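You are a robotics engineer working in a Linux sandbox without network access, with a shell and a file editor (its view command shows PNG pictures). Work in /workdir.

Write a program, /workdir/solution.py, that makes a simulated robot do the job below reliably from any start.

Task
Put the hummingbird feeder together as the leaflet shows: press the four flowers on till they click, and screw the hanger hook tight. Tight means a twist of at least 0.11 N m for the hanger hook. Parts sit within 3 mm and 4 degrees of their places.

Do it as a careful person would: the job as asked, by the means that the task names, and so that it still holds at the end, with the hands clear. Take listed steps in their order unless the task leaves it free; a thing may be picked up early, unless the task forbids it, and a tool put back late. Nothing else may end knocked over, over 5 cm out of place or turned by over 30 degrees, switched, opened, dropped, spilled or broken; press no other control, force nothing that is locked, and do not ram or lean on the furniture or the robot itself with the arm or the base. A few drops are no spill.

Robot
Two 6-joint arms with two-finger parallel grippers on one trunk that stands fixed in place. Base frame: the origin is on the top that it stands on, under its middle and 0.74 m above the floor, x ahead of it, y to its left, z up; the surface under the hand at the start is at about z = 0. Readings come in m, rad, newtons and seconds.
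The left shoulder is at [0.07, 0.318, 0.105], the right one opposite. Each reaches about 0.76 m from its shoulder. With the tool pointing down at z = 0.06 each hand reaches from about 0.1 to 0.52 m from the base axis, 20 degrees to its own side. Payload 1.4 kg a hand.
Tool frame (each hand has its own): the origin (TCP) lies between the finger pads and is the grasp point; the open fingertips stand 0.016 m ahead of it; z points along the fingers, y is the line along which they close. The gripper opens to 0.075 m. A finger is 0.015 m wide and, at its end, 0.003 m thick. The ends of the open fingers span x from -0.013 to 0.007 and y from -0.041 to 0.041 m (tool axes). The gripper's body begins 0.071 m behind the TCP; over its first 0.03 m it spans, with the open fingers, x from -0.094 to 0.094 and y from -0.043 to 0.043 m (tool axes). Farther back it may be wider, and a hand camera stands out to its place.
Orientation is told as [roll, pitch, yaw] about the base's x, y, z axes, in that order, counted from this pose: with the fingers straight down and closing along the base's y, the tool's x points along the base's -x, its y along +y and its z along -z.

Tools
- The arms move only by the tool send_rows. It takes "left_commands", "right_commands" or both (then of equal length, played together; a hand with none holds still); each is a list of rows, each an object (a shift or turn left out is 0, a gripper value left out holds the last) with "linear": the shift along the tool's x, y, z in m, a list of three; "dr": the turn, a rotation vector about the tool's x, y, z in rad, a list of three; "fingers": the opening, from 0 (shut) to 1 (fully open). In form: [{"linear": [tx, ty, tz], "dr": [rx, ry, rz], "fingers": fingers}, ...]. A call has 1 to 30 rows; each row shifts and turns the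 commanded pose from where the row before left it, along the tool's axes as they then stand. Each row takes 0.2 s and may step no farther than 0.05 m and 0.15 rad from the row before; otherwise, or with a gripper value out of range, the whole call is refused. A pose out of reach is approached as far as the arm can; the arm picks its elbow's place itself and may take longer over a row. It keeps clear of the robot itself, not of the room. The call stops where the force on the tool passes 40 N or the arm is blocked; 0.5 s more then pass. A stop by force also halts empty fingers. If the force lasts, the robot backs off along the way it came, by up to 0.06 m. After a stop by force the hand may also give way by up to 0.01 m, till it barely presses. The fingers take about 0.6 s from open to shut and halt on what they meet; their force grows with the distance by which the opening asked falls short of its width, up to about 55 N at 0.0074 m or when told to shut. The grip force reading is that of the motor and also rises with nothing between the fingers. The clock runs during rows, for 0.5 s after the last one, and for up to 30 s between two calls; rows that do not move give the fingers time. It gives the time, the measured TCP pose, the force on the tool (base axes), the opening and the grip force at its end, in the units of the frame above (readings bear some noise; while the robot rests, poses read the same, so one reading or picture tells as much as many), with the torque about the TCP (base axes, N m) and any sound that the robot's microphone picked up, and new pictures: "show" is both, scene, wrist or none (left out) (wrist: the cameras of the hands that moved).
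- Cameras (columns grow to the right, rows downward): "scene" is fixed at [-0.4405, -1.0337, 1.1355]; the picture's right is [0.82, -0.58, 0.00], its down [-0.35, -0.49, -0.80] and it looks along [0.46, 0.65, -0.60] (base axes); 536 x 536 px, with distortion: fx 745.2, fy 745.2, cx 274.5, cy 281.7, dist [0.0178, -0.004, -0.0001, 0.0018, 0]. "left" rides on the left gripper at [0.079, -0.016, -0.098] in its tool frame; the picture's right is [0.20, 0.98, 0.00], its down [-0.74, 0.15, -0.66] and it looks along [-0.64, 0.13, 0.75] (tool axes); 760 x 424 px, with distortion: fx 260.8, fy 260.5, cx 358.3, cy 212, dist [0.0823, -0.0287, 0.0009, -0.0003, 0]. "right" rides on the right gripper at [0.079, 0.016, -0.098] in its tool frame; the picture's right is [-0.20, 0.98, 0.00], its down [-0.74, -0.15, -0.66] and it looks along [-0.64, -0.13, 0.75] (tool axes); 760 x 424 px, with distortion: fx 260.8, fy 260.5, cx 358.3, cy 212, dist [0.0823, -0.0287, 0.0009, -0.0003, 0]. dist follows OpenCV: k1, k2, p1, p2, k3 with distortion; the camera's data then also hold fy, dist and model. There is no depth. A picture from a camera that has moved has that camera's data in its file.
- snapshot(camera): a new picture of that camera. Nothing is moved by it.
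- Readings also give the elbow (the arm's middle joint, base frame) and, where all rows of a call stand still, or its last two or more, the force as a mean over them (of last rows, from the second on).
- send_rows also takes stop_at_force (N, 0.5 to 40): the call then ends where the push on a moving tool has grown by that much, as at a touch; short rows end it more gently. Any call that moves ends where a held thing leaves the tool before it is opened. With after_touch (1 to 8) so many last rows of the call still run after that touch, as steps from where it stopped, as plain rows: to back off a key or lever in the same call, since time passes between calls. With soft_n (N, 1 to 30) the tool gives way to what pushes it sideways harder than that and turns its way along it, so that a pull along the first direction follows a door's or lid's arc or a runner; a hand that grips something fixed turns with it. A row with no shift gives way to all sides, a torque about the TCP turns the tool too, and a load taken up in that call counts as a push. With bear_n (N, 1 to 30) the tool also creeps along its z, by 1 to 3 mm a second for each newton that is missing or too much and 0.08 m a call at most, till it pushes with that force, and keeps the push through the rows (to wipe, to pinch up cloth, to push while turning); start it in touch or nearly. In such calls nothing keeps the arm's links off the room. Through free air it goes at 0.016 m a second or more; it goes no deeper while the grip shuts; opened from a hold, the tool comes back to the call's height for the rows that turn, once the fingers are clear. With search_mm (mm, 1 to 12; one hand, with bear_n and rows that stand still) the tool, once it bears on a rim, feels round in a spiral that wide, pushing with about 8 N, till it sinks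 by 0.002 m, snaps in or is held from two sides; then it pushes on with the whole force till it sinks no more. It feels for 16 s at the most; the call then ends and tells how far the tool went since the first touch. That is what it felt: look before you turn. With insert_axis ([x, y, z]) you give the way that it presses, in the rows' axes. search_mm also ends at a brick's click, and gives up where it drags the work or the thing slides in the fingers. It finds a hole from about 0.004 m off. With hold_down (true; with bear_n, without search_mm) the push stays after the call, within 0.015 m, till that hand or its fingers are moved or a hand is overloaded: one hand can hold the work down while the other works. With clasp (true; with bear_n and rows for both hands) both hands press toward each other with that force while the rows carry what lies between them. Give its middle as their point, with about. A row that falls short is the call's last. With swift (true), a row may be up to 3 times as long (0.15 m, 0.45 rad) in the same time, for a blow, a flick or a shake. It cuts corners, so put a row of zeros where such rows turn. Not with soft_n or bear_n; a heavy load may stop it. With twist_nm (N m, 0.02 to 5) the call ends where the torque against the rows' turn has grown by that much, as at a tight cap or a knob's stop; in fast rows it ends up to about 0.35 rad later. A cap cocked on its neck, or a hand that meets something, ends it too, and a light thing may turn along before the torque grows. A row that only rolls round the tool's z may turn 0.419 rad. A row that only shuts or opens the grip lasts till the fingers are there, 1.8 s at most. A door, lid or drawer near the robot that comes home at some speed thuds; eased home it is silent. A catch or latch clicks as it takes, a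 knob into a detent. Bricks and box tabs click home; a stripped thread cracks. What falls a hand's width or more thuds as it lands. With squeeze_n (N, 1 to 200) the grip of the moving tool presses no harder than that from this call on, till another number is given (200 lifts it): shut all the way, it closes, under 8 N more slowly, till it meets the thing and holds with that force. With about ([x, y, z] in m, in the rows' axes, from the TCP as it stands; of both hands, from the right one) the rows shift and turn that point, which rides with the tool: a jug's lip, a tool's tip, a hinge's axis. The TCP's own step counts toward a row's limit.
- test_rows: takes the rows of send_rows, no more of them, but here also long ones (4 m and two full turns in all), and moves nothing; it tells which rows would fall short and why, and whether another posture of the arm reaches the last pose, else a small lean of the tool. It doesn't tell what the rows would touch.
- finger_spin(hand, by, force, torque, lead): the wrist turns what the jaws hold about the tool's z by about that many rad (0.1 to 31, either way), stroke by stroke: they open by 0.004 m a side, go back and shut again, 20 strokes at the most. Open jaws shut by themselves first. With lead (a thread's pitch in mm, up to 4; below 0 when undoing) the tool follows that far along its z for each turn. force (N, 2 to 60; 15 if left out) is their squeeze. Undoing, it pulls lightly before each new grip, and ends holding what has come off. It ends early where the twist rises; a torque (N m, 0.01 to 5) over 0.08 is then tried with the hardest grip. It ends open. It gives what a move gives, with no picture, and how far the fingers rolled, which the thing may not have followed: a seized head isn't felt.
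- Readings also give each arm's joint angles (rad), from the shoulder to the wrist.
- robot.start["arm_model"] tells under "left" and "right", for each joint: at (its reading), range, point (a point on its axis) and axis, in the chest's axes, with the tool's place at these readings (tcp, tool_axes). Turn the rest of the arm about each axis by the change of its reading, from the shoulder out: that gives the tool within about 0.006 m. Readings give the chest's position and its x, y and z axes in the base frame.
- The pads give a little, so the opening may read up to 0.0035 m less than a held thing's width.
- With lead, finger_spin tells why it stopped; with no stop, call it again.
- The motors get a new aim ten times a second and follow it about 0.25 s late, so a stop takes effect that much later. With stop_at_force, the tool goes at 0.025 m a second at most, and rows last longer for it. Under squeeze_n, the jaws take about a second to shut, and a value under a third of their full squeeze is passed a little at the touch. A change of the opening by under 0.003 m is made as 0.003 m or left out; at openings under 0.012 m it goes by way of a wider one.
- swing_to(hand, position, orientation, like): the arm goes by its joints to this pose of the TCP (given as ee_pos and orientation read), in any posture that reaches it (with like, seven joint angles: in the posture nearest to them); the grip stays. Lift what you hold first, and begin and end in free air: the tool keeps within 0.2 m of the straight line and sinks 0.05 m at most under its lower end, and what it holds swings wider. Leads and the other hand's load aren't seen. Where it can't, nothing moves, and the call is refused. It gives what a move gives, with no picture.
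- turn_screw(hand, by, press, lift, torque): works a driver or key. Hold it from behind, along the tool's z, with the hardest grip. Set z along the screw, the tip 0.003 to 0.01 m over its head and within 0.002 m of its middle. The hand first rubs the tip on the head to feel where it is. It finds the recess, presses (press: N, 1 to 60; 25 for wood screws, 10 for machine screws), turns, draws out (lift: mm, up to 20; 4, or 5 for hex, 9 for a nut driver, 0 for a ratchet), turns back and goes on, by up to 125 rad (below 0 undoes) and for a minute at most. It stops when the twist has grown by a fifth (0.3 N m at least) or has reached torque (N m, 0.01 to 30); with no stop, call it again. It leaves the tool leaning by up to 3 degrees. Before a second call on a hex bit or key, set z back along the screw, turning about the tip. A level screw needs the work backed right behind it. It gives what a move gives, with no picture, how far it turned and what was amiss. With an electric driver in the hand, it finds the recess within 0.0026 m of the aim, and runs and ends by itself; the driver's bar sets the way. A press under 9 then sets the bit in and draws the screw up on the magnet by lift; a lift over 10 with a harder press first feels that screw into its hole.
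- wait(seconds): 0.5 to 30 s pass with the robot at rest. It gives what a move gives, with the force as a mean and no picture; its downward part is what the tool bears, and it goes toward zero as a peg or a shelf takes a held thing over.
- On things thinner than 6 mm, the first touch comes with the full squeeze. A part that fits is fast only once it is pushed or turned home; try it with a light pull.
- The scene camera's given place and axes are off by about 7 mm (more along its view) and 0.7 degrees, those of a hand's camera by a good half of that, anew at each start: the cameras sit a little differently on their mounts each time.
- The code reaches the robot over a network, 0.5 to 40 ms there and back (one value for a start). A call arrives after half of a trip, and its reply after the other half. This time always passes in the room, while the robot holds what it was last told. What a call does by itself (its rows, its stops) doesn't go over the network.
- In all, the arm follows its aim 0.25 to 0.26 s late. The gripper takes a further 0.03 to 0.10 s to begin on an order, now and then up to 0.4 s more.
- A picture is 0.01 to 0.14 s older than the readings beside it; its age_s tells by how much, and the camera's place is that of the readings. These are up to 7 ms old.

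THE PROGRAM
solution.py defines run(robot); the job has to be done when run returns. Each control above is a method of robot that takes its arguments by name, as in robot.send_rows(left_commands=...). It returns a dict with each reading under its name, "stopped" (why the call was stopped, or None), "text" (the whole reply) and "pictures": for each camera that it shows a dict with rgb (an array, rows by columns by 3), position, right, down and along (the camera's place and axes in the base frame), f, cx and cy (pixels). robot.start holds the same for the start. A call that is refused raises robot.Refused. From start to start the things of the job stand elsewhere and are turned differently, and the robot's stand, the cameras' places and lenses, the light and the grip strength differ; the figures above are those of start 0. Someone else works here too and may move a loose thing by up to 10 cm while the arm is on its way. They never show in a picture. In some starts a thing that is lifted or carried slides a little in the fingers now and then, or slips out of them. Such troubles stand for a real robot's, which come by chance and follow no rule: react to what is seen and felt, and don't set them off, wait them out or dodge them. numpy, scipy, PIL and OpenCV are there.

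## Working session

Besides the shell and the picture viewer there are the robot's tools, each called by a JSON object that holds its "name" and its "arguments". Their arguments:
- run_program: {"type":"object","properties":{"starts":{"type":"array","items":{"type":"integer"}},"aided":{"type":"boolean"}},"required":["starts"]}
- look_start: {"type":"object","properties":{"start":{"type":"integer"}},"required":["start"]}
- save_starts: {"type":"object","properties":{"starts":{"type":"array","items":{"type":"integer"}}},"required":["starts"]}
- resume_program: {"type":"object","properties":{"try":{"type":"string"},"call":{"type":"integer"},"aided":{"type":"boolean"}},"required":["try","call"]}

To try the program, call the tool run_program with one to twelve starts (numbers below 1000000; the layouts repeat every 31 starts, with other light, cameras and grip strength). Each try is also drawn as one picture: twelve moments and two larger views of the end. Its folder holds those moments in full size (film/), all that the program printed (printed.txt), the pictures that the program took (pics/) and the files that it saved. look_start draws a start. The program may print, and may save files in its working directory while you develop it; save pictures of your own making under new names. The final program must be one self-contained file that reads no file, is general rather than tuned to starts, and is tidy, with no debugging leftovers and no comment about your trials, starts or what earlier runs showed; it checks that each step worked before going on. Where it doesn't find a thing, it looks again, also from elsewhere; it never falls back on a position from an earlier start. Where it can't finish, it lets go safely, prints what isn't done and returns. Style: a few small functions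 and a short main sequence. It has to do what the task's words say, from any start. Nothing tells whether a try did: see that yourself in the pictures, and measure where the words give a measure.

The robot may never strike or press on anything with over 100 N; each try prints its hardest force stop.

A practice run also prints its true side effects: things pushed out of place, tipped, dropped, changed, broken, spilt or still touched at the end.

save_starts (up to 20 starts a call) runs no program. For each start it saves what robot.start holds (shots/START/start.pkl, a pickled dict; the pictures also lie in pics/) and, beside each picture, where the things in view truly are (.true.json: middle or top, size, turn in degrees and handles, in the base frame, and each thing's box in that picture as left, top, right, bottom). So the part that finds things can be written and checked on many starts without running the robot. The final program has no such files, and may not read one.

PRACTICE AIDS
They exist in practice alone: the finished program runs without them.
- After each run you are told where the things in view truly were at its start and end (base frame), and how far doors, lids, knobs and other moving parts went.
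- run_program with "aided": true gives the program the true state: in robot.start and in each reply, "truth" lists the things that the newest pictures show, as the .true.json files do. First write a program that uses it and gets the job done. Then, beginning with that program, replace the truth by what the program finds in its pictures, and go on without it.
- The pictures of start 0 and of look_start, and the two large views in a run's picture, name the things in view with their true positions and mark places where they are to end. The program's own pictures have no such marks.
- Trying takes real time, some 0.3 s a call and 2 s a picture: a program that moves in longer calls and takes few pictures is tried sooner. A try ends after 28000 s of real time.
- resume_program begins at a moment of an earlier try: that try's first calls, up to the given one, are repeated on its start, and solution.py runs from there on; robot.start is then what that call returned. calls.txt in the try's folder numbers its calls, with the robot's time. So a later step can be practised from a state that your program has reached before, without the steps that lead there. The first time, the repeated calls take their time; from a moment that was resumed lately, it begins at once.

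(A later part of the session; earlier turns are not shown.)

```bash
cd /workdir && cat src/f_bench.py src/g_task.py
```

```text
# ---------------------------------------------------------------- the bench and all that is on it

SWEEPS = [[[rad(turn), *lift, 1.35, 1.65] for turn in there] + [[rad(turn), *lift, 1.79, -1.65] for turn in back]
          for lift, there, back in (((-.6, 1.7, 1.35), (-60, -25, 10, 45, 80), (85, 42, -2, -45)),      # near the base
                                    ((0, 1.1, 1.45), (-55, -20, 20, 60), (65, 25, -15, -50)))]          # farther out
KIT = (RING, COVER, FLOWER, FLOWER, FLOWER, FLOWER, MOAT, HOOK)
SPINS = np.array([spun(rad(angle)) for angle in range(0, 360, 15)])
HOVER, CLEAR = .05, .022
PADS = np.array([-.002, 0, .008])       # where the fingers pinch
ROLL = np.array([-.044, 0, -.065])      # where the wrist's roll axis leaves the palm
HOOK_GRASPS = [(HOOK.grip, along, .011, [0]) for along in (.06, .075, .045)] + [     # grip, place, depth, skews
    (Grip(.003, .0245, .045, .3), .019, .008, [0]), (Grip(.003, .003, .055, 1.5), .058, .011, [0, -22, 22, -44, 44])]
SWEEP, SLACK = 1.57, .28                # the wrist's roll each way, and how far the hook's loop trails it


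@dataclass(eq=False)
class Part:
    shape: Shape
    pose: np.ndarray
    track: list         # its sightings since it last moved
    failed: tuple = ()  # the grips with which it did not come along

    def points(self):
        return apply(self.pose, np.concatenate(self.shape.pieces))


@dataclass
class Plan:
    cost: float
    arm: Arm = None
    grip: Grip = None
    pitch: float = 0
    grasp: np.ndarray = None    # the tool's pose where it takes the part
    release: np.ndarray = None  # and where it lets go of it


def pinch(place, yaw, pitch, tips):
    """The tool's pose with its pads at a place, leaning about the line along which they close."""
    axes = rot(yaw * UP) @ DOWN @ rot((0, -pitch, 0))
    height = tips + .008 * np.cos(pitch) + .0084 * abs(np.sin(pitch))
    return pose(np.r_[place[:2], height] - axes @ PADS, axes)


def astride(arm, top, rolls):
    """Postures with the hand as upright as can be and the middle of its palm, where it rolls, at a place."""
    turns = [rot(bearing(top - arm.base) * UP) @ DOWN @ rot((0, -lean, 0)) for lean in rad(range(7))]
    joints = arm.reach(np.array([pose(top - axes @ ROLL, axes) for axes in turns]))
    return np.array([np.r_[joints[np.isfinite(joints[:, 0]).argmax(), :5], -arm.side * roll] for roll in rolls])


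def grasps(part, pitch):
    """Ways to take a part: grips, each with poses of the tool that leave the part sitting alike in the hand."""
    frame, grip = part.pose, part.shape.grip
    if part.shape is HOOK:
        return [(grip, [pinch(place, bearing(side * frame[:, 2]) + skew, pitch, max(grip.tips, place[2] - depth))
                        for skew in rad(skews)])
                for grip, along, depth, skews in HOOK_GRASPS for place in [apply(frame, along * UP)]
                for side in (-1, 1)]
    if part.shape is STANDING:
        groups = [[(apply(frame, .09 * UP), bearing(side * frame[:, 0]))] for side in (1, -1)]
    elif part.shape is RING:
        gaps = bearing(frame[:, 0]) + rad(np.arange(22.5, 360, 45))
        groups = [[(frame[:3, 3] + .0955 * heading(at), at + side) for at in gaps] for side in rad((90, -90))]
    else:
        groups = [[(frame[:3, 3], yaw) for yaw in rad(range(0, 360, 15))]]
    return [(grip, [pinch(place, yaw, pitch, grip.tips) for place, yaw in group]) for group in groups]


def raise_map(heights, pieces):
    for piece in pieces:
        corners = cv2.convexHull(np.int32((piece - GRID[0, 0])[:, 1::-1] / CELL * 16))
        heights = np.maximum(heights, cv2.fillConvexPoly(0 * heights, corners, float(piece[:, 2].max()), 8, 4))
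    return heights


def crowding(points, heights):
    """How near each of these sets of points comes to the table and to things on it."""
    near = sum(weight * np.maximum(np.nanmax(on_grid(grown(heights, cells), points) - points[..., 2], 1), 0)
               for cells, weight in ((0, 60), (2, 20), (5, 5)))
    return near + 1000 * np.maximum(.001 - points[..., 2].min(1), 0)


class Bench:
    """What is known of the table, the parts and the arms."""

    def __init__(self, robot):
        self.robot, self.arms = robot, []
        self.arms += [Arm(robot, hand, self.arms) for hand in ('left', 'right')]
        self.parts, self.tracks, self.fitted, self.tight = [], [], [], False
        self.missed = []        # shapes and poses at which a close look found nothing
        self.clutter, self.table = np.zeros(GRID.shape[:2], np.float32), False

    def part(self, *shapes):
        """The loose part of such a shape that lies nearest to the feeder."""
        parts = [part for part in self.parts if part.shape in shapes]
        if not parts:
            raise Trouble(f'the {shapes[0].name} is not to be seen')
        return min(parts, key=lambda part: norm((part.pose - self.feeder.pose)[:2, 3]))

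    @property
    def feeder(self):
        return self.parts[0]

    def sweep(self, arm, postures):
        """Views from those of the postures that are neither over anything tall nor far to the side of the parts."""
        views, tools = [], arm.chain(np.array(postures))[0]
        free = on_grid(self.clutter, apply(tools, arm.bulk())).max(1) < .15
        free &= arm.side * tools[:, 1, 3] < max([.51] + [arm.side * part.pose[1, 3] for part in self.parts])
        with suppress(Stop):
            for posture in np.array(postures)[free]:
                arm.follow([posture], 1.3)
                views.append(View(arm))
        arm.follow([np.r_[arm.joints[0], REST[1:4], arm.joints[4:]], REST], 1.3)
        return views

    def survey(self):
        """Look all over the table with both hands, and again from elsewhere if a part is not found."""
        views, tracks, self.clutter = [], self.tracks, 0 * self.clutter
        for arm in self.arms:
            arm.relax()
            arm.follow([np.r_[arm.joints[0], REST[1:]]])
        for postures in SWEEPS:
            for arm in self.arms:
                views += self.sweep(arm, postures)
                arm.mount = find_mount([view for view in views if view.arm is arm])
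            for view in views:
                view.hidden = view.arm.screen()
            self.tracks = [*tracks]
            self.study(views)
            if self.parts:
                self.chart(views)
            sure = [part for part in self.parts if support(part.track) > (.3 if part.shape.name == HOOK.name else 1)]
            if len(sure) + len(self.fitted) > len(KIT) and not self.missed:
                break
        if not self.parts:
            raise Trouble('the dish is not to be seen')

    def chart(self, views):
        """Map the clutter, and the part of the table that is known to bear things."""
        taken = self.heights(clutter=False) > 0
        for part in self.parts:
            taken |= (norm(GRID - part.pose[:3, 3], axis=2) < part.shape.radius) & (part.shape is not HOOK)
        self.clutter, hull = find_clutter(views, taken), cv2.convexHull(np.argwhere(taken | self.table)[:, ::-1])
        self.table = cv2.fillConvexPoly(np.uint8(taken), hull, 1) > 0

    def make_way(self, arm):
        """Draw the other arm back."""
        for other in self.arms:
            if other is not arm and abs(other.joints - REST).max() > .2:
                self.travel(other, REST)

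    def travel(self, arm, joints, **options):
        """Take an arm to a posture, with its hand and load passing over the other parts."""
        points = arm.bulk(arm.opening)
        hang = max(-(points @ tool[2, :3]).min() for tool in arm.chain(np.array([arm.joints, joints]))[0])
        top = max([TIP] + [part.points()[:, 2].max() for part in self.parts if part is not arm.load])
        arm.travel(joints, top + CLEAR + hang, **options)

    def study(self, views):
        """Find the feeder and the parts that are still to go on it, the large ones first; learn the arms' errors."""
        def check(seen, height):
            guess, doubt = grounded(seen.shape, seen.pose()), on_table(seen.shape, .012, height)
            others = [view for view in views if view.joints is not seen.joints]
            return rank([seen] + [view.locate(seen.shape, guess, doubt, (0,)) for view in others])

        def worth(track):
            nuts = [(FLOWER, part.track[0].pose() @ pose(.019 * UP)) for part in self.parts if part.shape is HOOK]
            best, doubts = track[0], self.missed + nuts     # the hook's nut looks much like a flower
            misses = sum(norm((best.pose() - at)[:2, 3]) < .03 for shape, at in doubts if shape is best.shape)
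            return sum(seen.quality ** 10 for seen in track) / 30 ** misses

        def find(kind, height, within):
            shapes, count = [kind] + [STANDING] * (kind is HOOK), wanted.count(kind)
            tracks = group([seen for view in views for shape in shapes for seen in view.search(shape, height)], within)
            tracks = [track if support(track) > 1.5 else check(track[0], height) for track in tracks[:count + 3]]
            print('   ', kind.name, [round(support(t), 2) for t in tracks])  # DEV
            tracks = sorted((track for track in tracks if support(track) > .2), key=worth, reverse=True)[:count]
            self.tracks += tracks * (kind is not HOOK)
            return [Part(track[0].shape, None, track) for track in tracks]

        def settle():
            calibrate(self.arms, self.tracks)
            print('found', [(p.shape.name[-4:], round(float(support(p.track)), 1)) for p in self.parts])  # DEV
            for part in self.parts:
                part.pose = grounded(part.shape, part.track[0].pose())

        wanted, self.parts = [assembly(self.fitted) if self.fitted else DISH, *KIT[len(self.fitted):]], []
        self.parts += find(wanted[0], .015, .1)
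        if not self.parts:
            return
        self.parts += [part for kind in (RING, COVER) if kind in wanted for part in find(kind, .015, .1)]
        settle()
        views = [view.without(self.feeder) for view in views]
        for kind in filter(wanted.count, (HOOK, FLOWER, MOAT)):
            self.parts += find(kind, .003, .025)
        settle()

    def join(self, part, seat):
        """Count a part to the feeder, whose frame is squared to the base anew."""
        feeder, turn = self.feeder, spun(bearing(self.feeder.pose[:, 0]))
        self.fitted = [(shape, turn @ at) for shape, at in self.fitted]
        self.fitted.append((part.shape, pose(apply(turn, seat[:3, 3])) @ spun(bearing(part.pose[:, 0]))))
        self.parts.remove(part)
        for arm in self.arms:
            arm.barred = []
        feeder.shape = assembly(self.fitted)
        feeder.pose = pose((part if part.shape in (RING, COVER) else feeder).pose[:3, 3] * [1, 1, 0])

    def heights(self, *skip, clutter=True):
        """How high things stand on each cell of the table, with some room over the rod's tip."""
        robot = [box((-37, 37), (-109, 109), [70]) + arm.base for arm in self.arms]
        robot += [lathe((50, 60)), lathe((20, 300))]
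        parts = [apply(part.pose, piece) for part in self.parts if part not in skip for piece in part.shape.pieces]
        parts += [apply(self.feeder.pose, lathe((4.7, 104)))] * (self.feeder not in skip)
        return raise_map(self.clutter * clutter, robot + parts)

    def effort(self, arm, tools, rise, openings, heights):
        """How hard it is for an arm to bring its tool straight down to each of these poses."""
        joints, costs = arm.reach(np.array([tools, raised(tools, rise)])), np.full(len(tools), np.inf)
        able = np.isfinite(joints).all((0, 2))
        if able.any():
            joints, points = joints[:, able], hand(arm.side, *openings)
            costs[able] = (crowding(np.concatenate([apply(tools[able], points), arm.wrist(joints[0])], 1), heights)
                           + (np.maximum(*(arm.cramp(postures, points) for postures in joints)) / .009) ** 2
                           + ((.05 / arm.margin(joints)) ** 2 + .03 * joints[..., 5] ** 2 + .1 * joints[..., 1] ** 2
                              + (.45 / joints[..., 2]) ** 4).max(0))
        return costs

    def awkward(self, arm):
        """How hard it is for an arm to roll its hand over the feeder."""
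        postures = astride(arm, apply(self.feeder.pose, (TIP + CROWN) * UP), np.linspace(-SWEEP, SWEEP + SLACK, 12))
        if np.isnan(postures).any():
            return np.inf
        tools, points = arm.model(postures)[0], arm.bulk()
        costs = crowding(apply(tools, points), self.heights(self.feeder)) + 100 * arm.cramp(postures, points)
        return costs.max() + 20 * norm(tools[6, :2, 2])

    def plan(self, part, goals, rise, toll=0, pitches=range(-20, 50, 10), lean=2):
        """The easiest way to take a part and to lower it by rise onto one of the goals, each with its toll."""
        heights, best = self.heights(part), Plan(np.inf)
        for pitch in sorted(rad(pitches), key=abs):
            for grip, tools in grasps(part, pitch):
                tools, shutting = np.array(tools), np.linspace(grip.width, grip.gape, 4)
                swept = [piece for opening in shutting for piece in jaws(opening)[:4]]
                if part.shape is HOOK:
                    swept += [apply(inv(tools[0]) @ raised(part.pose, .003), np.outer((.01, .03, .09, .115), UP))]
                least = 3 * crowding(apply(tools, np.concatenate(swept)), heights) + lean * pitch ** 2
                least += grip.toll + part.failed.count(grip)
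                for arm in self.arms if least.min() + np.min(toll) < best.cost else ():
                    costs = least + self.effort(arm, tools, HOVER, shutting[::3], heights)
                    grasp, cost = tools[costs.argmin()], costs.min()
                    if cost + np.min(toll) < best.cost:
                        releases = goals @ inv(part.pose) @ tools[0]
                        costs = cost + toll + self.effort(arm, releases, rise, shutting[::3], heights)
                        if costs.min() < best.cost:
                            best = Plan(costs.min(), arm, grip, pitch, grasp, releases[costs.argmin()])
        return best

    def homes(self):
        """The arms that have the feeder within easy reach, or else the nearest one."""
        ranges = [norm(arm.base - self.feeder.pose[:3, 3]) for arm in self.arms]
        return [arm for arm, far in zip(self.arms, ranges) if far <= max(min(ranges), .345)]

    def room(self, part):
        """The toll for putting a part on each cell of the table, by how little room it has there."""
        heights = self.heights(part)
        room = distance(heights == 0) - part.shape.radius
        if part is self.feeder:
            room = np.minimum(distance(heights == 0) + .02, distance(heights < .2) - .08) - RING.radius
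        for other in self.parts:
            if other is not part and (other is self.feeder or other.shape is RING):
                room = np.minimum(room, norm(GRID - other.pose[:3, 3], axis=2) - RING.radius - part.shape.radius)
< truncated lines 273-327 >
...< .7 and shift > .01:
            others = [other.pose[:2, 3] for other in self.parts if other.shape is part.shape and other is not part]
            found = [seen for seen in (view if part is self.feeder else view.without(self.feeder)).search(part.shape)
                     if seen.quality > .5 and norm(seen.pose()[:2, 3] - guess[:2, 3]) < .12 + 2 * part.shape.radius
                     and all(norm(seen.pose()[:2, 3] - at) > .02 for at in others)]
            seen = max([seen, *found], key=lambda seen: seen.share)
        found = seen.share > (.5 if part is self.feeder else .6) and seen.quality > .3
        if found:
            self.note(part, view, seen)
        return found


def centre(part):
    return apply(part.pose, (part.shape is HOOK) * .055 * UP)


def grounded(shape, frame):
    """The nearest pose in which a part lies on the table."""
    if shape is HOOK:
        return raised(frame, np.clip(apply(frame, .019 * UP)[2], .0124, .023) - apply(frame, .019 * UP)[2])
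    return pose(frame[:3, 3] * [1, 1, 0], rot(bearing(frame[:, 0]) * UP))


# ---------------------------------------------------------------- picking and placing

NUDGES = [.001 * max(k - 1, 0) ** .5 * heading(2.4 * k) for k in range(18)]


def inspect(arm, view):
    """Find the load, which may have slid down, in a view and hide it there; returns how well it matches."""
    shape, tool = arm.load.shape, arm.tool
    doubt = spread(tool, (.003, .002, .0015), [.003] * 3 if shape in (FLOWER, MOAT, STANDING) else (.03, .06, .03))
    fits = [view.locate(shape, raised(tool @ arm.held, -slid), doubt, None if shape in (FLOWER, HOOK) else (0,))
            for slid in (0, .008, .016)]
    seen = max(fits, key=lambda seen: seen.share + .13 * (seen is fits[0]))
    print('   held', round(seen.share, 2), (1000 * gap(arm.held, arm.mount @ seen.frame)).round(1))  # DEV
    keep(view, 'held%.0f' % (100 * seen.share))  # DEV
    if seen.share > .4:
        arm.held = arm.mount @ seen.frame
    view.hidden = arm.screen(arm.cargo())
    return seen.share


def glance(arm):
    """A view from the hand, in which a load is checked."""
    view = View(arm)
    if arm.load:
        if not arm.holds():
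            raise Slip(f'the {arm.load.shape.name} slipped')
        inspect(arm, view)
    return view


def outlooks(bench, arm, part, tool):
    """Views of a part from several vantages near a tool pose."""
    for joints in filter(arm.allows, bench.vantages(arm, part, tool)):
        with suppress(Stop):
            bench.travel(arm, joints, opening=None if arm.load else .075)
            yield glance(arm)


def look(bench, arm, part, tool):
    """Find a part from near a tool pose; the hook together with the ring, on which it may lie."""
    view = None
    for view in outlooks(bench, arm, part, tool):
        for other in bench.parts:
            if part.shape is HOOK and other.shape is RING:
                bench.spot(other, view)
        if bench.spot(part, view):
            return view
    if view is None:
        raise Trouble(f'there is no way to look at the {part.shape.name}')
    bench.missed.append((part.shape, part.pose))
    raise Trouble(f'the {part.shape.name} is not where it was')


def lower(arm, tool, beyond=.004, step=.01, lag=.0055):
    """Lower the tool in steps to a little beyond a pose, or till it lags; returns by how much it misses the pose."""
    drift, start = np.zeros(3), gap(tool, arm.tool)[2]
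    for height in np.linspace(start, -beyond, 2 + int(max(start + beyond, 0) / step))[1:]:
        bias = arm.bias
        with suppress(Stop):
            arm.move(pose(height * UP - drift) @ tool, .3)
        miss = gap(raised(tool, height), arm.tool)[:3]
        tell(arm, 'down %.0f' % (1000 * height), raised(tool, height))  # DEV
        if miss[2] > .002:
            arm.bias = bias
        if miss[2] > lag:
            break
        drift += miss * [.4, .4, 0]
    return miss + height * UP


def approach(arm, grasp, grip):
    """Bring the open fingers down round a part; if they do not get there, that posture is barred."""
    joints = arm.reach(grasp)
    with suppress(Stop):
        arm.move(raised(grasp, .04), opening=grip.gape)
        if lower(arm, grasp, 0, .017)[2] < .004 or lower(arm, grasp, .003, lag=.013)[2] < .011:
            return True
        arm.move(raised(grasp, HOVER))
    arm.barred.append(joints)
    return False


def seize(arm, part, grasp, grip):
    """Shut the fingers on a part and lift it; tells whether it came along."""
    arm.hold = grip
    arm.grip(0)
    tell(arm, 'shut', grasp, part)  # DEV
    if arm.holds():
        tool, skew = arm.tool, wrap(bearing(arm.tool[:, 1]) + rad(90) - bearing(part.pose[:, 2]), np.pi)
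        place = turned(part.pose, skew, apply(tool, PADS)) if part.shape is HOOK else part.pose
        arm.load, arm.held, arm.source, part.track = part, inv(tool) @ place, tool, []
        arm.move(raised(grasp, .02), .4)
        if inspect(arm, View(arm)) < .3:
            lower(arm, tool, 0)
            arm.load = None
    if not arm.load:
        arm.grip(grip.gape)
    arm.move(raised(grasp, HOVER))
    return arm.load is part


def feasible(bench, part, planner):
    """The planner's first plan whose postures the arm can take."""
    for _ in range(40):
        plan = planner()
        if plan.arm is None:
            break
        print(' take', part.shape.name, plan.arm.hand, 'cost %.2f pitch %.0f' % (plan.cost, np.degrees(plan.pitch)), plan.arm.reach(plan.grasp).round(2), plan.grip.gape)  # DEV
        bench.make_way(plan.arm)
        if all(map(plan.arm.allows, plan.arm.reach(np.array([plan.grasp, raised(plan.grasp, HOVER), plan.release])))):
            return plan
    raise Trouble(f'the {part.shape.name} is out of reach')


def take(bench, part, planner):
    """Pick a part up as the planner says, after a close look at it; returns the plan."""
    for leeway in np.linspace(.01, .04, 8):
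        plan = feasible(bench, part, planner)
        look(bench, plan.arm, part, raised(plan.grasp, HOVER))
        tools = [tool for grip, tools in grasps(part, plan.pitch) if grip is plan.grip for tool in tools]
        grasp = min(tools, key=lambda tool: apart(tool, plan.grasp))
        if apart(grasp, plan.grasp) < leeway:
            if approach(plan.arm, grasp, plan.grip) and seize(plan.arm, part, grasp, plan.grip):
                return plan
            part.failed += (plan.grip,)
    raise Trouble(f'there is no way to take the {part.shape.name}')


def let_go(arm, rise):
    part, arm.load = arm.load, None
    arm.grip(max(arm.hold.gape, part.shape.grip.gape))
    part.pose = arm.tool @ arm.held
    arm.move(raised(arm.tool, rise))


def set_down(bench, arm, release):
    """Carry the load to a place on the table, given by the tool's pose there."""
    part = arm.load
    bench.travel(arm, arm.reach(raised(release, HOVER)))
    glance(arm)
    if part.shape.name == HOOK.name:
        part.shape = STANDING if (arm.tool @ arm.held)[2, 2] > .7 else HOOK
    lower(arm, grounded(part.shape, arm.tool @ arm.held) @ inv(arm.held), .003, .017)
    let_go(arm, HOVER + .05 * (part.shape is STANDING))
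    part.pose = grounded(part.shape, part.pose)


def shift(bench, part):
    """Move a part to a better place on the table."""
    plan = take(bench, part, lambda: bench.plan_shift(part))
    set_down(bench, plan.arm, plan.release)


def fetch(bench, part, planner):
    """Pick a part up as the planner says, after moving it nearer if need be."""
    for bearable in (1, 2.5, 6):
        if planner().cost < max(bearable, .8 * bench.plan_shift(part).cost + .8):
            break
        shift(bench, part)
    return take(bench, part, planner)


def stand(bench, hook):
    """Stand the lying hook up on the table, so that it can be taken from above."""
    plan = fetch(bench, hook, lambda: bench.plan_shift(hook, stand=True))
    set_down(bench, plan.arm, plan.release)


def fouls(part, other, reach):
    """Whether a part comes this near to the middle of the bands of a ring round the other."""
    outward = norm((part.points() - other.pose[:3, 3])[:, :2], axis=1) - .083
    return outward.min() < reach and outward.max() > -reach


def make_room(bench):
    """Move the hook off the ring, what lies where the ring is to go, and the feeder if it stands badly."""
    feeder, loose = bench.feeder, [part for part in bench.parts[1:] if part.shape is not RING]
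    for ring in [part for part in bench.parts if part.shape is RING]:
        for part in loose:
            if fouls(part, feeder, .022) or part.shape is HOOK and fouls(part, ring, .011):
                shift(bench, part)
    trouble = min(map(bench.awkward, bench.arms)) + 10 * any(fouls(part, feeder, .018) for part in loose)
    if not bench.fitted:
        trouble += 200 * bench.clutter[norm(GRID - feeder.pose[:3, 3], axis=2) < RING.radius].max()
    print(' awkward %.1f' % trouble)  # DEV
    if trouble > 1.5 and len(bench.fitted) <= KIT.index(MOAT) and bench.plan_shift(feeder).cost < min(trouble, 10):
        shift(bench, feeder)


# ---------------------------------------------------------------- putting parts on the feeder

TWIRL = np.linspace(.1, .7, 7)       # the hook's first turn, in rad


def upright(frame, on):
    """The pose at the origin of another and along its z that is otherwise turned like this one."""
    return on @ spun(2 * np.arctan2(*Rotation.from_matrix(on[:3, :3].T @ frame[:3, :3]).as_quat()[2:]))


def press(arm):
    """Press down ever harder, till something clicks."""
    joints, aim, tool, clicks = arm.joints, arm.aim, arm.tool, arm.clicks
    with suppress(Stop):
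        for force in (10, 16, 21, 26):
            arm.send(np.linspace(arm.aim, arm.strain(joints, force), 4)[1:], rest=2)
            tell(arm, 'press %d' % force, tool)  # DEV
            push = norm(arm.reply[arm.hand + '_contact_force'])
            if arm.clicks > clicks or norm(gap(tool, arm.tool)[:3]) > .01 or push > 31:
                break
        arm.send(np.linspace(arm.aim, aim, 4)[1:])


def seats(bench, shape):
    """The free places for a part, in the feeder's frame."""
    places = [rim.mean(0)[:2] for rim in ports(bench.fitted)] if shape is FLOWER else [(0, 0)]
    return [pose((*place, shape.seat[0])) for place in places]


def sight(bench, arm):
    """Look at the load over the feeder; returns where it is from the feeder's foot."""
    bench.spot(bench.feeder, glance(arm), .004)
    return apply(inv(bench.feeder.pose), (arm.tool @ arm.held)[:3, 3])


def start_thread(bench, arm):
    """Give the held hook a first turn on the rod; tells whether a light pull then takes the feeder along."""
    feeder, offset = bench.feeder, sight(bench, arm)
    print('   offset', (1000 * offset).round(1))  # DEV
    if norm(offset[:2]) > .004:
        return False
    axis = (arm.tool @ arm.held)[:3, 3]
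    path = arm.reach(np.array([raised(turned(arm.tool, -angle, axis), -.002) for angle in TWIRL]))
    arm.follow(path[arm.margin(path) > .1], .6)
    sight(bench, arm)
    tool = arm.tool
    tell(arm, 'turned', tool)  # DEV
    arm.move(raised(tool, .012), .4)
    view = glance(arm)
    seen = max((view.locate(feeder.shape, guess, on_table(feeder.shape, .003, .003), (0,))
                for guess in (feeder.pose, arm.tool @ inv(tool) @ feeder.pose)), key=lambda seen: seen.share)
    rise = gap(feeder.pose, seen.pose())[2]
    tell(arm, 'pulled %.1f rise %.1f share %.2f' % (1000 * gap(tool, arm.tool)[2], 1000 * rise, seen.share), tool)  # DEV
    if rise < gap(tool, arm.tool)[2] / 2:
        return False
    lower(arm, tool, .002)
    return True


def goes_on(bench, arm, tool, leeway):
    """Lower the load onto its seat; tells whether it is on, and by how much the tool misses its pose."""
    clicks, miss = arm.clicks, lower(arm, tool)
    if arm.load.shape is STANDING:
        return start_thread(bench, arm), miss
    if arm.load.shape is FLOWER:
        if miss[2] < leeway:
            press(arm)
        return arm.clicks > clicks, miss
    return miss[2] < .0055 and norm(miss[:2]) < .005, miss


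def offer(bench, part):
    """Fetch a part and put it on its seat; returns the arm, which still holds it, and the seat."""
    def planner():
        goals = np.concatenate([feeder.pose @ seat @ SPINS for seat in seats(bench, part.shape)])
        return bench.plan(part, goals, TIP + CLEAR - floor, lean=4)

    def goal(height):
        return upright(plan.release @ arm.held, feeder.pose @ raised(seat, height - floor)) @ inv(arm.held)

    feeder, (floor, entry) = bench.feeder, part.shape.seat
    plan = fetch(bench, part, planner)
    arm = plan.arm
    seat = min(seats(bench, part.shape), key=lambda seat: norm((feeder.pose @ seat - plan.release @ arm.held)[:3, 3]))
    leeways = (.004,) if part.shape is STANDING else (.004, .0055, .007)        # a hook is better gripped anew
    for nudges, leeway in zip(np.reshape(NUDGES, (3, -1, 3)), leeways):
        look(bench, arm, feeder, goal(TIP + CLEAR))
        arm.move(goal(TIP + CLEAR))
        drift = np.zeros(3)
        for nudge in nudges:
            arm.move(pose(nudge - drift) @ goal(entry + .014), .4)
            sight(bench, arm)
            done, miss = goes_on(bench, arm, pose(nudge - drift) @ goal(floor), leeway)
            if done:
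                return arm, seat
            drift += (miss - drift) * [.5, .5, 0]
            arm.move(raised(arm.tool, .008), .4)
        arm.move(goal(TIP + CLEAR), .4)
    raise Trouble(f'the {part.shape.name} does not go on')


def confirm(bench, arm, part, seat):
    """See that a part sits on its seat, from several sides if need be; returns the view that shows it."""
    feeder, doubt = bench.feeder, spread(np.eye(4), (.002, .002, .003), [.03] * 3)
    feeder.track = []
    arm.grip(.075)
    for view in chain([View(arm)], outlooks(bench, arm, feeder, arm.tool)):
        if part.shape not in (RING, COVER):
            bench.spot(feeder, view, .008)
        seen = view.locate(part.shape, upright(part.pose, feeder.pose @ seat), doubt, (0,))
        keep(view, 'placed')  # DEV
        place = seen.pose()
        print('   placed', part.shape.name, round(seen.share, 2), (1000 * (place - feeder.pose @ seat)[:3, 3]).round(1), 'tilt', np.degrees(place[:2, 2]).round(1))  # DEV
        if seen.share > .4 and norm(gap(feeder.pose @ seat, place)[:3]) < .008 and norm(place[:2, 2]) < rad(6):
            part.pose = place
            return view
    raise Trouble(f'the {part.shape.name} does not sit right')


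def fit_on(bench, shape):
    """Put the next part on the feeder."""
    part = bench.part(shape, *[STANDING] * (shape is HOOK))
    if part.shape is HOOK:
        stand(bench, part)
    arm, seat = offer(bench, part)
    let_go(arm, max(HOVER, TIP + .01 - shape.seat[0]))
    view = confirm(bench, arm, part, seat)
    bench.join(part, seat)
    bench.spot(bench.feeder, view, .004)
    tell(arm, 'done', arm.tool, part)  # DEV
```

```bash
cd /workdir && sed -n 268,330p src/f_bench.py; cat src/h_screw.py
```

```text
        if part is self.feeder:
            room = np.minimum(distance(heights == 0) + .02, distance(heights < .2) - .08) - RING.radius
        for other in self.parts:
            if other is not part and (other is self.feeder or other.shape is RING):
                room = np.minimum(room, norm(GRID - other.pose[:3, 3], axis=2) - RING.radius - part.shape.radius)
        return np.float32(.01 / np.maximum(room - .01, 1e-6))

    def plan_shift(self, part, stand=False):
        """The easiest way to move a part to a free place that suits an arm near the feeder."""
        bases, room = np.array([arm.base for arm in self.homes()]), self.room(part)
        places = GRID[::7, ::7][self.table[::7, ::7]]
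        tolls = 30 * (norm(places - bases[:, None], axis=2) - .28) ** 2 + on_grid(room, places[None])
        cells = np.argsort(tolls.min(0))[:60]
        centred = np.eye(4) if stand else pose(-centre(part) * [1, 1, 0]) @ grounded(part.shape, part.pose)
        goals = np.concatenate([pose(place) @ SPINS @ centred for place in places[cells]])
        tolls = np.repeat(tolls[:, cells], len(SPINS), axis=1)
        if stand:
            return self.plan(part, goals, HOVER, tolls.min(0), (35,), 0)
        if part.shape is HOOK:
            outward = goals[:, :3, 3] - bases[:, None]
            tolls += 3 * np.maximum((goals[:, :3, 2] * outward).sum(2) / norm(outward, axis=2) + .7, 0) ** 2
            tolls += on_grid(room, apply(goals, np.outer((.015, .1), UP))).max(1)
        return self.plan(part, goals, HOVER, tolls.min(0), range(-40, 60, 10))

    def vantages(self, arm, part, tool):
        """Postures near a tool pose from which a part is seen well, each from another side; the best first."""
        across = rot((bearing(tool[:, 1]) - rad(90)) * UP)
        tools = np.array([pose(across @ (-x, y, z)) @ tool @ pose(axes=rot((0, -lean, 0))) for y, x, (z, lean)
                          in product((-.12, -.06, 0, .06, .12), (-.04, 0, .04, .08), ((0, 0), (.04, 0), (.025, .2)))])
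        eyes, clear = inv(tools @ arm.mount) @ part.pose, 1 - arm.screen(arm.cargo())
        clear[:15], clear[-15:] = 0, 0
        costs = [1.5 * apart(tool, other) + 3 * norm(gap(tool, other)[3:]) ** 2 for other in tools]
        costs += .5 * self.effort(arm, tools, 0, [.075], self.heights())
        features = [np.concatenate(pieces) for _, pieces in [*part.shape.layers, (None, part.shape.holes)] if pieces]
        for points in features:
            costs -= np.nan_to_num(sample(clear, arm.camera.project(apply(eyes, points)))).mean(1) / len(features)
        best = sorted((min(side, key=costs.item) for side in np.arange(len(tools)).reshape(5, -1)), key=costs.item)
        print('   vantage', (gap(tool, tools[best[0]])[:3] @ across).round(3), costs[best[:3]].round(2))  # DEV
        return [arm.reach(tools[k]) for k in best[:3] if costs[k] < costs.min() + .7]

    def note(self, part, view, seen):
        """Take a sighting as a part's pose; learn from it if the part lies flat on the table."""
        if part.shape is not HOOK and (part.shape is not RING or seen.pose()[2, 3] < .01):
            if not part.track or norm((seen.pose() - part.track[-1].pose())[:2, 3]) > .02:
                part.track = []
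                self.tracks.append(part.track)
            part.track.append(seen)
            calibrate(self.arms, self.tracks)
            seen = view.locate(part.shape, grounded(part.shape, seen.pose()), on_table(part.shape, .005, .002), (0,))
        part.pose = seen.pose()

    def spot(self, part, view, shift=.012):
        """Find a part in a view, where it was or, if it may have been shifted far, anywhere near."""
        guess, doubt = grounded(part.shape, part.pose), on_table(part.shape, shift, .004)
        guesses = [guess] + [pose(.01 * heading(angle)) @ guess for angle in range(6) if part.shape is DISH]
        seen = max((view.locate(part.shape, guess, doubt, (0,) if shift < .01 else None) for guess in guesses),
                   key=lambda seen: seen.share)
        print('   spot', part.shape.name, round(seen.quality, 2), round(seen.share, 2), (1000 * (seen.pose() - part.pose)[:3, 3]).round(1))  # DEV
        keep(view, 'spot%.0f' % (100 * seen.quality))  # DEV
        if seen.share < .7 and shift > .01:
            others = [other.pose[:2, 3] for other in self.parts if other.shape is part.shape and other is not part]
            found = [seen for seen in (view if part is self.feeder else view.without(self.feeder)).search(part.shape)
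                     if seen.quality > .5 and norm(seen.pose()[:2, 3] - guess[:2, 3]) < .12 + 2 * part.shape.radius
# ---------------------------------------------------------------- screwing the hook tight

PITCH, RUN = .001, 7        # the thread's pitch, and the half turns for which it runs free
TIGHT = .25                 # N m beyond the wrist's friction; over twice what is asked


def roll(arm, posture):
    """Roll the hand with the hook's loop between its fingers; the loop may knock about in them."""
    for _ in range(5):
        try:
            return arm.follow([posture], rest=2)
        except Slip:
            pass


def tighten(arm, force, twists):
    """Hold the feeder down by the hook's top and roll on in small steps; tells whether the hook is tight.

    The readings gather in twists. The first ones tell the wrist's friction; as they scatter, the two highest count.
    """
    lower(arm, raised(arm.tool, -.006), .008, .004)
    aim = arm.strain(arm.joints, force, ROLL)
    arm.send(np.linspace(arm.aim, np.r_[aim[:5], arm.aim[5]], 4)[1:])
    for angle in np.arange(-arm.side * arm.joints[5], SWEEP + SLACK + .1, .09):
        try:
            arm.send([np.r_[aim[:5], -arm.side * angle]], rest=2)
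        except Slip:
            print('   slip')  # DEV
            continue
        tell(arm, 'roll %.2f twist %.2f' % (angle, arm.twist()), arm.tool)  # DEV
        twists.append(arm.twist())
        if sum(sorted(twists)[-2:]) / 2 > np.clip(np.median(twists[:10]), .1, .2) + TIGHT:
            return True
    return False


def screw(bench):
    """Turn the hook by its loop, half a turn at a time, till it is tight."""
    def crown(stroke):
        return apply(feeder.pose, (HOOK.seat[0] + CROWN + .006 - PITCH * min(stroke, RUN + 1) / 2) * UP)

    def beside(height):
        return pinch(crown(0), bearing(crown(0) - arm.base), rad(30), crown(0)[2] + height)

    feeder, arm, twists = bench.feeder, min(bench.arms, key=bench.awkward), []
    bench.make_way(arm)
    view = look(bench, arm, feeder, beside(.005))
    seen = view.locate(STANDING, feeder.pose @ bench.fitted[-1][1], spread(np.eye(4), [.002] * 3, [.01] * 3))
    keep(view, 'loop')  # DEV
    print('   loop', round(seen.quality, 2), np.degrees(bearing(seen.pose()[:, 0])).round())  # DEV
    arm.move(beside(.005))
    arm.move(beside(-.04))
    arm.follow(astride(arm, crown(0), [0]), .5)
    start = wrap(bearing(arm.tool[:, 0]) - bearing(seen.pose()[:, 0]), np.pi)
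    for stroke in range(RUN + 8):
        first, last = astride(arm, crown(stroke), [start, SWEEP + SLACK])
        arm.follow([first])
        arm.grip(.013)
        arm.grip(.002)
        tell(arm, 'stroke %d' % stroke, arm.model(first)[0])  # DEV
        if stroke <= RUN:
            roll(arm, last)
            tell(arm, 'rolled %.2f' % arm.twist(), arm.model(last)[0])  # DEV
        else:
            bench.tight = tighten(arm, min(2 * stroke + 2, 26), twists)
            roll(arm, astride(arm, crown(stroke), [-arm.side * arm.joints[5] - .12])[0])
        arm.grip(.075)
        if bench.tight:
            break
        bench.spot(feeder, View(arm))
        save(arm.robot, 's%d' % stroke, bench)  # DEV
        start = -SWEEP
    arm.follow(astride(arm, crown(0), [0]))
    arm.follow([arm.reach(beside(-.04))], .5)
    arm.move(beside(.02))
    if not bench.tight:
        raise Trouble('the hook does not get tight')


# ---------------------------------------------------------------- the job

ATTEMPTS = 5        # at any one stage of the job


def withdraw(bench):
    """Put back what a hand still holds, and draw the arms back."""
    for arm in bench.arms:
        arm.barred = []
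        if arm.load and arm.holds():
            set_down(bench, arm, arm.source)
        arm.load = None
        if abs(arm.joints - REST).max() > .2:
            arm.grip(.075)
            bench.travel(arm, REST)


def assemble(bench):
    """Look over the table, and do what is still to be done."""
    bench.survey()
    save(bench.robot, 'p%d' % len(bench.fitted), bench, report=True)  # DEV
    for shape in KIT[len(bench.fitted):]:
        make_room(bench)
        fit_on(bench, shape)
        save(bench.robot, 'p%d' % len(bench.fitted), bench)  # DEV
    screw(bench)


def attempt(step, bench):
    """Take a step; tells whether it worked."""
    try:
        step(bench)
    except Exception as trouble:
        isinstance(trouble, (Trouble, bench.robot.Refused)) or __import__('traceback').print_exc(file=__import__('sys').stdout)  # DEV
        print(f'Trouble: {trouble}.')
        save(bench.robot, 'trouble', bench)  # DEV
        return False
    return True


def run(robot):
    bench, stages = Bench(robot), []
    while stages.count(len(bench.fitted)) < ATTEMPTS:
        attempt(assemble, bench)
        any(attempt(withdraw, bench) for _ in range(3))
        if bench.tight:
            return print('The feeder is put together.')
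        stages.append(len(bench.fitted))
    undone = [f'fitting the {shape.name}' for shape in KIT[len(bench.fitted):]] + ['screwing the hook tight']
    print('Not done:', ', '.join(undone))
```

```bash
cd /workdir && cat src/d_arm.py
```

```text
# ---------------------------------------------------------------- the arms

JOINTS = [0, 1, 3, 4, 5, 6]                                     # the third listed joint is fixed
PLAY = np.array([[-.006, 0, -.023, -.024, -.019, -.015],        # how far friction holds a joint back, each way
                 [.006, 0, .016, .021, .019, .015]])
LOADED = np.outer([-.085, .07], [0, 1, 0, 0, 0, 0])             # and how much more for each metre of lever
STIFFNESS = np.array([80, 80, 80, 10, 10, 10])                  # N m for each rad
BACKLASH = np.array([.004, .0013, .001, .0022, .0022, .003])    # between a motor and its link
SAG = np.array([0, .035, .02, .035, .025, 0])                   # rad for each metre of lever
ERRORS = np.repeat([.035, .002, .006, .0015, .004], [6, 3, 3, 3, 3])   # spread: joints, base, flange
MOUNTS = dict(left=pose((.0787, -.0162, -.0974), rot((-.5995, -.488, 1.3035))),
              right=pose((.0787, .0162, -.0974), rot((-.5149, -.6325, 1.6897))))
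REST = np.array([-.3, -.6, 1.7, 1.35, 1.57, 0])
MAST = [((0, 0, 0), (0, 0, .025), .065), ((.05, 0, 0), (-.18, 0, .6), .03)]     # ends, and radius with a margin
FOOT = [((0, -.072, .033), (0, .072, .033), .058), ((0, 0, .03), (.006, 0, .12), .059)]     # of each arm


class Trouble(Exception):
    """A step did not work out as it should have."""


class Stop(Trouble):
    """An arm was stopped on its way."""


class Slip(Trouble):
    """What was between the fingers has left them."""


class Arm:
    """One arm, steered by its joint angles, with a model of how its tool differs from the readings."""

    def __init__(self, robot, hand, pair):
        self.robot, self.hand, self.side, self.pair = robot, hand, 1 if hand == 'left' else -1, pair
        model, chest = robot.start['arm_model'][hand], np.array(robot.start['chest position'])
        self.zero, self.limits, axes, points = (
            np.array(model[key])[JOINTS] for key in ('at', 'range', 'axis', 'point'))
        self.axes, self.points = axes / norm(axes, axis=1, keepdims=True), points + chest
        self.twists = np.zeros((6, 4, 4))
        self.twists[:, :3, :3] = np.cross(np.eye(3), self.axes[:, None])
        self.twists[:, :3, 3] = np.cross(self.points, self.axes)
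        self.end = pose(model['tcp'] + chest, rot(rotvec(np.transpose(model['tool_axes']))))
        self.base = self.points[0] * [1, 1, 0]
        self.errors, self.bias, self.mount, self.aim = np.zeros(len(ERRORS)), 0 * PLAY, MOUNTS[hand], None
        self.load, self.held = None, None       # the part in the fingers, and its pose in the tool's frame
        self.hold, self.source = None, None     # the grip on that part, and the tool's pose where it was taken
        self.clicks, self.barred = 0, []        # the clicks heard, and the postures to keep away from
        self.camera = Picture(robot.start['pictures'][hand])
        self.read(robot.start)

    def links(self, joints):
        """The tool's pose as the motors tell it, and each joint's axis and place; for one posture or many."""
        angles = (joints - self.zero)[..., None, None]
        frames = np.eye(4) + np.sin(angles) * self.twists + (1 - np.cos(angles)) * (self.twists @ self.twists)
        for k in range(1, 6):
            frames[..., k, :, :] = frames[..., k - 1, :, :] @ frames[..., k, :, :]
        axes, points = ((frames[..., :3, :3] @ x[..., None])[..., 0] for x in (self.axes, self.points))
        return frames[..., 5, :, :] @ self.end, axes, points + frames[..., :3, 3]

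    def chain(self, joints):
        """The tool's pose as the motors tell it, and its Jacobian."""
        tool, axes, points = self.links(joints)
        return tool, np.concatenate([np.cross(axes, tool[..., None, :3, 3] - points), axes], -1).swapaxes(-1, -2)

    def wrist(self, joints):
        """Points all over the wrist and the forearm's end, at each of some postures."""
        points = self.links(joints)[2]
        points[:, 2] += .7 * (points[:, 3] - points[:, 2])
        return (points[:, 2:, None] + lathe((0, -42), (30, -30), (42, 0), corners=6)).reshape(len(joints), -1, 3)

    def cramp(self, joints, points):
        """By how much points of the tool come too near the robot itself, at each of some postures."""
        tools, _, places = self.links(joints)
        bars = [(base + a, base + b, radius) for base in (self.base, self.base * [1, -1, 1]) for a, b, radius in FOOT]
        points, bars = apply(tools, points), [*bars, *MAST, (places[:, 1:2], places[:, 2:3], .054)]
        return np.max([np.maximum(radius - from_bar(points, a, b).min(1), 0) for a, b, radius in bars], 0)

    def model(self, joints, lead=0, change=0):
        """The tool's true pose, with the aim ahead of the joints by lead, and its Jacobian."""
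        slope, errors = self.chain(joints)[1], self.errors + change
        bent = joints + errors[:6] - SAG * slope[..., 2, :] - BACKLASH * np.clip(lead / .008, -1, 1)
        return moved(np.eye(4), errors[6:12]) @ self.chain(bent)[0] @ moved(np.eye(4), errors[12:]), slope

    @staticmethod
    def invert(forward, goal, joints, count=6):
        """The joint angles for a pose, or for its place alone by the first three; NaN if there are none."""
        for _ in range(20):
            frame, slope = forward(joints)
            turn = np.cross(frame[..., :3, :3], goal[..., :3, :3], axis=-2).sum(-1) / 2
            miss = np.concatenate([goal[..., :3, 3] - frame[..., :3, 3], turn], -1)[..., :count, None]
            if abs(miss).max() < 2e-5:
                break
            slope = slope[..., :count, :] * (np.arange(6) < count)
            across = slope.swapaxes(-1, -2)
            step = np.linalg.solve(across @ slope + 1e-6 * np.eye(6), across @ miss)[..., 0]
            joints = joints + step / np.maximum(1, 2 * abs(step).max(-1, keepdims=True))
        error = abs(frame - goal)[..., 0 if count == 6 else 3:].max((-1, -2))
        return np.where(error[..., None] < 1e-3, joints, np.nan)

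    def reach(self, goals):
        """The joint angles that bring the tool to these poses; NaN where it is out of reach."""
        way = goals[..., :3, 3] - self.base
        guess = np.zeros(way.shape[:-1] + (6,)) + [0, .4, 1.4, 1.2, np.pi / 2, 0]
        guess[..., 0] = -self.side * np.arctan2(way[..., 1], way[..., 0])
        joints = self.invert(self.model, goals, guess)
        free = self.margin(joints) > .04
        for posture in self.barred:
            free &= ~(norm(joints - posture, axis=-1) < .3)
        return np.where(free[..., None], joints, np.nan)

    def bulk(self, opening=.075):
        """Points all over the hand and its load, in the tool's frame."""
        return np.concatenate([hand(self.side, opening), *self.cargo()])

    def play(self, joints):
        return PLAY + self.bias + LOADED * max(abs(self.chain(joints)[1][2, 1]), .15)

    def margin(self, joints):
        return (np.ptp(self.limits, axis=1) / 2 - abs(joints - self.limits.mean(1))).min(-1)

    @property
    def tool(self):
        return self.model(self.joints, self.aim - self.joints)[0]

    def read(self, reply):
        self.reply, self.opening = reply, reply[self.hand + '_grip_width']
        self.clicks += 'snap' in reply.get('text', '')
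        axes = Rotation.from_euler('xyz', reply[self.hand + '_orientation']).as_matrix() @ DOWN
        joints = np.array(reply[self.hand + '_joint angles'])[JOINTS]
        finer = self.invert(self.chain, pose(reply[self.hand + '_ee_pos'], axes), joints)
        self.joints = finer if abs(finer - joints).max() < .02 else joints
        if self.aim is None:
            self.aim = self.joints

    def relax(self):
        """Put the aim where the joints are, so that it is known again."""
        self.aim = self.joints
        with suppress(self.robot.Refused):
            self.read(self.robot.swing_to(hand=self.hand, position=self.reply[self.hand + '_ee_pos'],
                                          orientation=self.reply[self.hand + '_orientation']))

    def rows(self, postures):
        frames = self.chain(np.array(postures))[0]
        steps = [gap(np.eye(4), inv(a) @ b) for a, b in zip(frames, frames[1:])]
        return [dict(linear=step[:3].tolist(), dr=step[3:].tolist()) for step in steps]

    def test(self, path):
        return self.robot.test_rows(**{self.hand + '_commands': self.rows([self.aim, *path])})['text']

    def allows(self, joints):
        """Whether the arm can take a posture without meeting the robot; if not, it is barred from plans."""
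        free = '7 (row' not in self.test(np.linspace(self.aim, joints, 8)[1:])
        if not free:
            self.barred.append(joints)
            print('   barred', joints.round(2))  # DEV
        return free

    def call(self, rows):
        for first in range(0, len(rows), 30):
            self.read(self.robot.send_rows(**{self.hand + '_commands': rows[first:first + 30]}))
            if self.reply['stopped'] or 'out of reach' in self.reply['text']:
                reason = self.reply['stopped'] or 'out of reach'
                print([line for line in self.reply['text'].split('\n') if 'out of' in line])  # DEV
                if 'would meet' in self.reply['text']:
                    self.barred.append(self.aim)
                for arm in self.pair:
                    arm.relax()
                raise (Slip if 'left the tool' in reason else Stop)(f'the {self.hand} arm was stopped: {reason}')

    def send(self, aims, opening=None, rest=1):
        """Lead the joints through these aims."""
        rows = []
        for aim in np.clip(aims, self.limits[:, 0] + .002, self.limits[:, 1] - .002):
            for count in range(2, 200):
                steps = self.rows(np.linspace(self.aim, aim, count))
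                if all(norm(step['linear']) < .049 and norm(step['dr']) < .149 for step in steps):
                    break
            rows, self.aim = rows + steps, aim
        if opening is not None:
            rows[0]['fingers'] = min(1., opening / .075)
        self.call(rows + [{}] * rest)

    def follow(self, path, pace=1., **options):
        """Ease the joints along a path, with the aim so far ahead as friction holds them back."""
        path = np.array([self.joints, *path])
        if np.isnan(path).any():
            raise Trouble(f'the {self.hand} arm cannot reach that far')
        steps = np.diff(path, axis=0)
        motion = (self.chain(path[1:])[1] @ steps[..., None])[..., 0]
        effort = np.max([norm(motion[:, :3], axis=1) / .04, norm(motion[:, 3:], axis=1) / .13,
                         abs(steps).max(1) / .13], 0)
        marks = np.r_[0, np.cumsum(effort + 1e-6)]
        shares = (1 - np.cos(np.linspace(0, np.pi, int(1.5 * marks[-1] / pace) + 3))) / 2
        path = np.transpose([np.interp(shares * marks[-1], marks, angles) for angles in path.T])
        lead, aims = self.aim - self.joints, []
        for last, joints in zip(path, path[1:]):
            lead = np.clip(lead + 12 * (joints - last), *self.play(joints))
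            aims.append(joints + lead)
        self.send(aims, **options)
        sliding = (lead == self.play(joints)) & ((self.joints - path[0]) * [[-1], [1]] > .005)
        self.bias = np.clip(self.bias + .4 * sliding * np.clip(joints - self.joints, -.01, .01), -.015, .015)

    def line(self, goal):
        """The joints' path for a straight way of the tool to a pose; it leans where the wrist is at its end."""
        def forward(joints):
            return self.model(joints, lead)

        start, path, lead = self.tool, [self.joints], self.aim - self.joints
        way = gap(start, goal)
        count = int(max(norm(way[:3]) / .02, norm(way[3:]) / .1)) + 1
        for share in np.arange(1, count + 1) / count:
            frame = moved(start, share * way)
            joints = self.invert(forward, frame, path[-1])
            if self.margin(joints) < .02:
                joints = self.invert(forward, frame, np.clip(joints, *(self.limits + [.02, -.02]).T), 3)
            path.append(joints)
            if np.isnan(joints).any():
                break
            lead = np.clip(lead + 12 * (joints - path[-2]), *self.play(joints))
        return path[1:]

    def move(self, goal, pace=.6, **options):
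        """Take the tool straight to a pose; a stop just short of it will do."""
        try:
            self.follow(self.line(goal), pace, **options)
        except Stop:
            if apart(self.tool, goal) > .012:
                raise

    def route(self, joints, height, near, dodges):
        """A path to a posture that keeps the tool this high, and this near the arm's base if it is long.

        At either end the tool may dodge the robot, by a step toward the middle of the arm's range.
        """
        def climb(posture, dodge):
            way = self.model(posture)[0][:3, 3] - self.base
            radius, angle, top = np.hypot(*way[:2]), bearing(way), max(way[2], height)
            wider = radius + np.clip(.24 - radius, 0, dodge)
            front = angle - np.clip(angle, -dodge / radius, dodge / radius)
            return [np.r_[radius, angle, way[2], posture],
                    np.r_[wider, front, way[2] + dodge / 4, posture],
                    np.r_[wider - .3 * (top - way[2]) * (radius > .4), front, top, posture],
                    np.r_[min(max(wider, .2), near), front, top, posture]]

        corners = climb(self.joints, dodges[0]) + climb(joints, dodges[1])[::-1]
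        if abs(corners[0][1] - corners[-1][1]) < .45 and near > .3:
            del corners[3:5]
        stops = np.concatenate([np.linspace(a, b, 9)[1:] for a, b in zip(corners, corners[1:])])
        goals = np.array([pose(self.base + r * heading(angle) + z * UP) for r, angle, z in stops[:, :3]])
        path = stops[:, 3:]
        for _ in range(4):
            wrist = np.clip(stops[:, 4:7].sum(1) - path[:, 1:3].sum(1), -1.45, 1.45)
            path = self.invert(self.model, goals, np.c_[path[:, :3], wrist, path[:, 4:]], 3)
        return np.array([*path[self.margin(path) > .02], joints])

    def travel(self, joints, height, **options):
        """Go to a posture by the first route that keeps the hand and its load clear of the robot."""
        points = self.bulk()
        paths = [self.route(joints, height + more, near, dodges)
                 for *dodges, more, near in product((0, .08), (0, .08), (0, .08), (.34, .22, .15))]
        paths.sort(key=lambda path: round(1000 * (self.cramp(path, points) ** 2).sum(), 2))
        path = next((path for path in paths if 'would meet' not in self.test(path[1::2])), paths[0])
        if path is not paths[0] or self.cramp(path, points).max() > .002: print('   route', [p is path for p in paths].index(True), self.cramp(path, points).max().round(3))  # DEV
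        self.follow(path, **options)

    def strain(self, joints, force, point=(0, 0, 0)):
        """The aim with which a point of the tool presses straight down by this force at a posture."""
        tool, slope = self.chain(joints)
        bend = -force * (slope[2] + np.cross(slope[3:].T, tool[:3, :3] @ point)[:, 2]) / STIFFNESS
        return joints + bend + .7 * np.clip(bend, *self.play(joints))

    def grip(self, opening):
        with suppress(Stop):
            self.call([dict(fingers=min(1., opening / .075))])

    def holds(self):
        return -min(.005, .7 * self.hold.width) < self.opening - self.hold.width < min(.003, .3 * self.hold.width)

    def cargo(self):
        """The pieces of the load, in the tool's frame."""
        return [apply(self.held, piece) for piece in self.load.shape.pieces] if self.load else []

    def screen(self, pieces=()):
        """The mask of what the hand and these pieces in it hide from its camera."""
        return grown(self.camera.paint([*jaws(self.opening), PALM, *pieces], inv(self.mount))[0], 3)

    def twist(self):
        """The torque of the wrist's motor, clockwise as seen from above."""
        wrench = np.r_[self.reply[self.hand + '_contact_force'], self.reply[self.hand + '_moment']]
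        return self.side * wrench @ self.chain(self.joints)[1][:, 5]

    def picture(self):
        """A picture from the hand's camera, taken once the arm stands still."""
        for _ in range(4):
            before = self.joints
            self.read(self.robot.wait(seconds=.5))
            if abs(self.joints - before).max() < .0015:
                break
        return self.robot.snapshot(camera=self.hand)['pictures'][self.hand]
```

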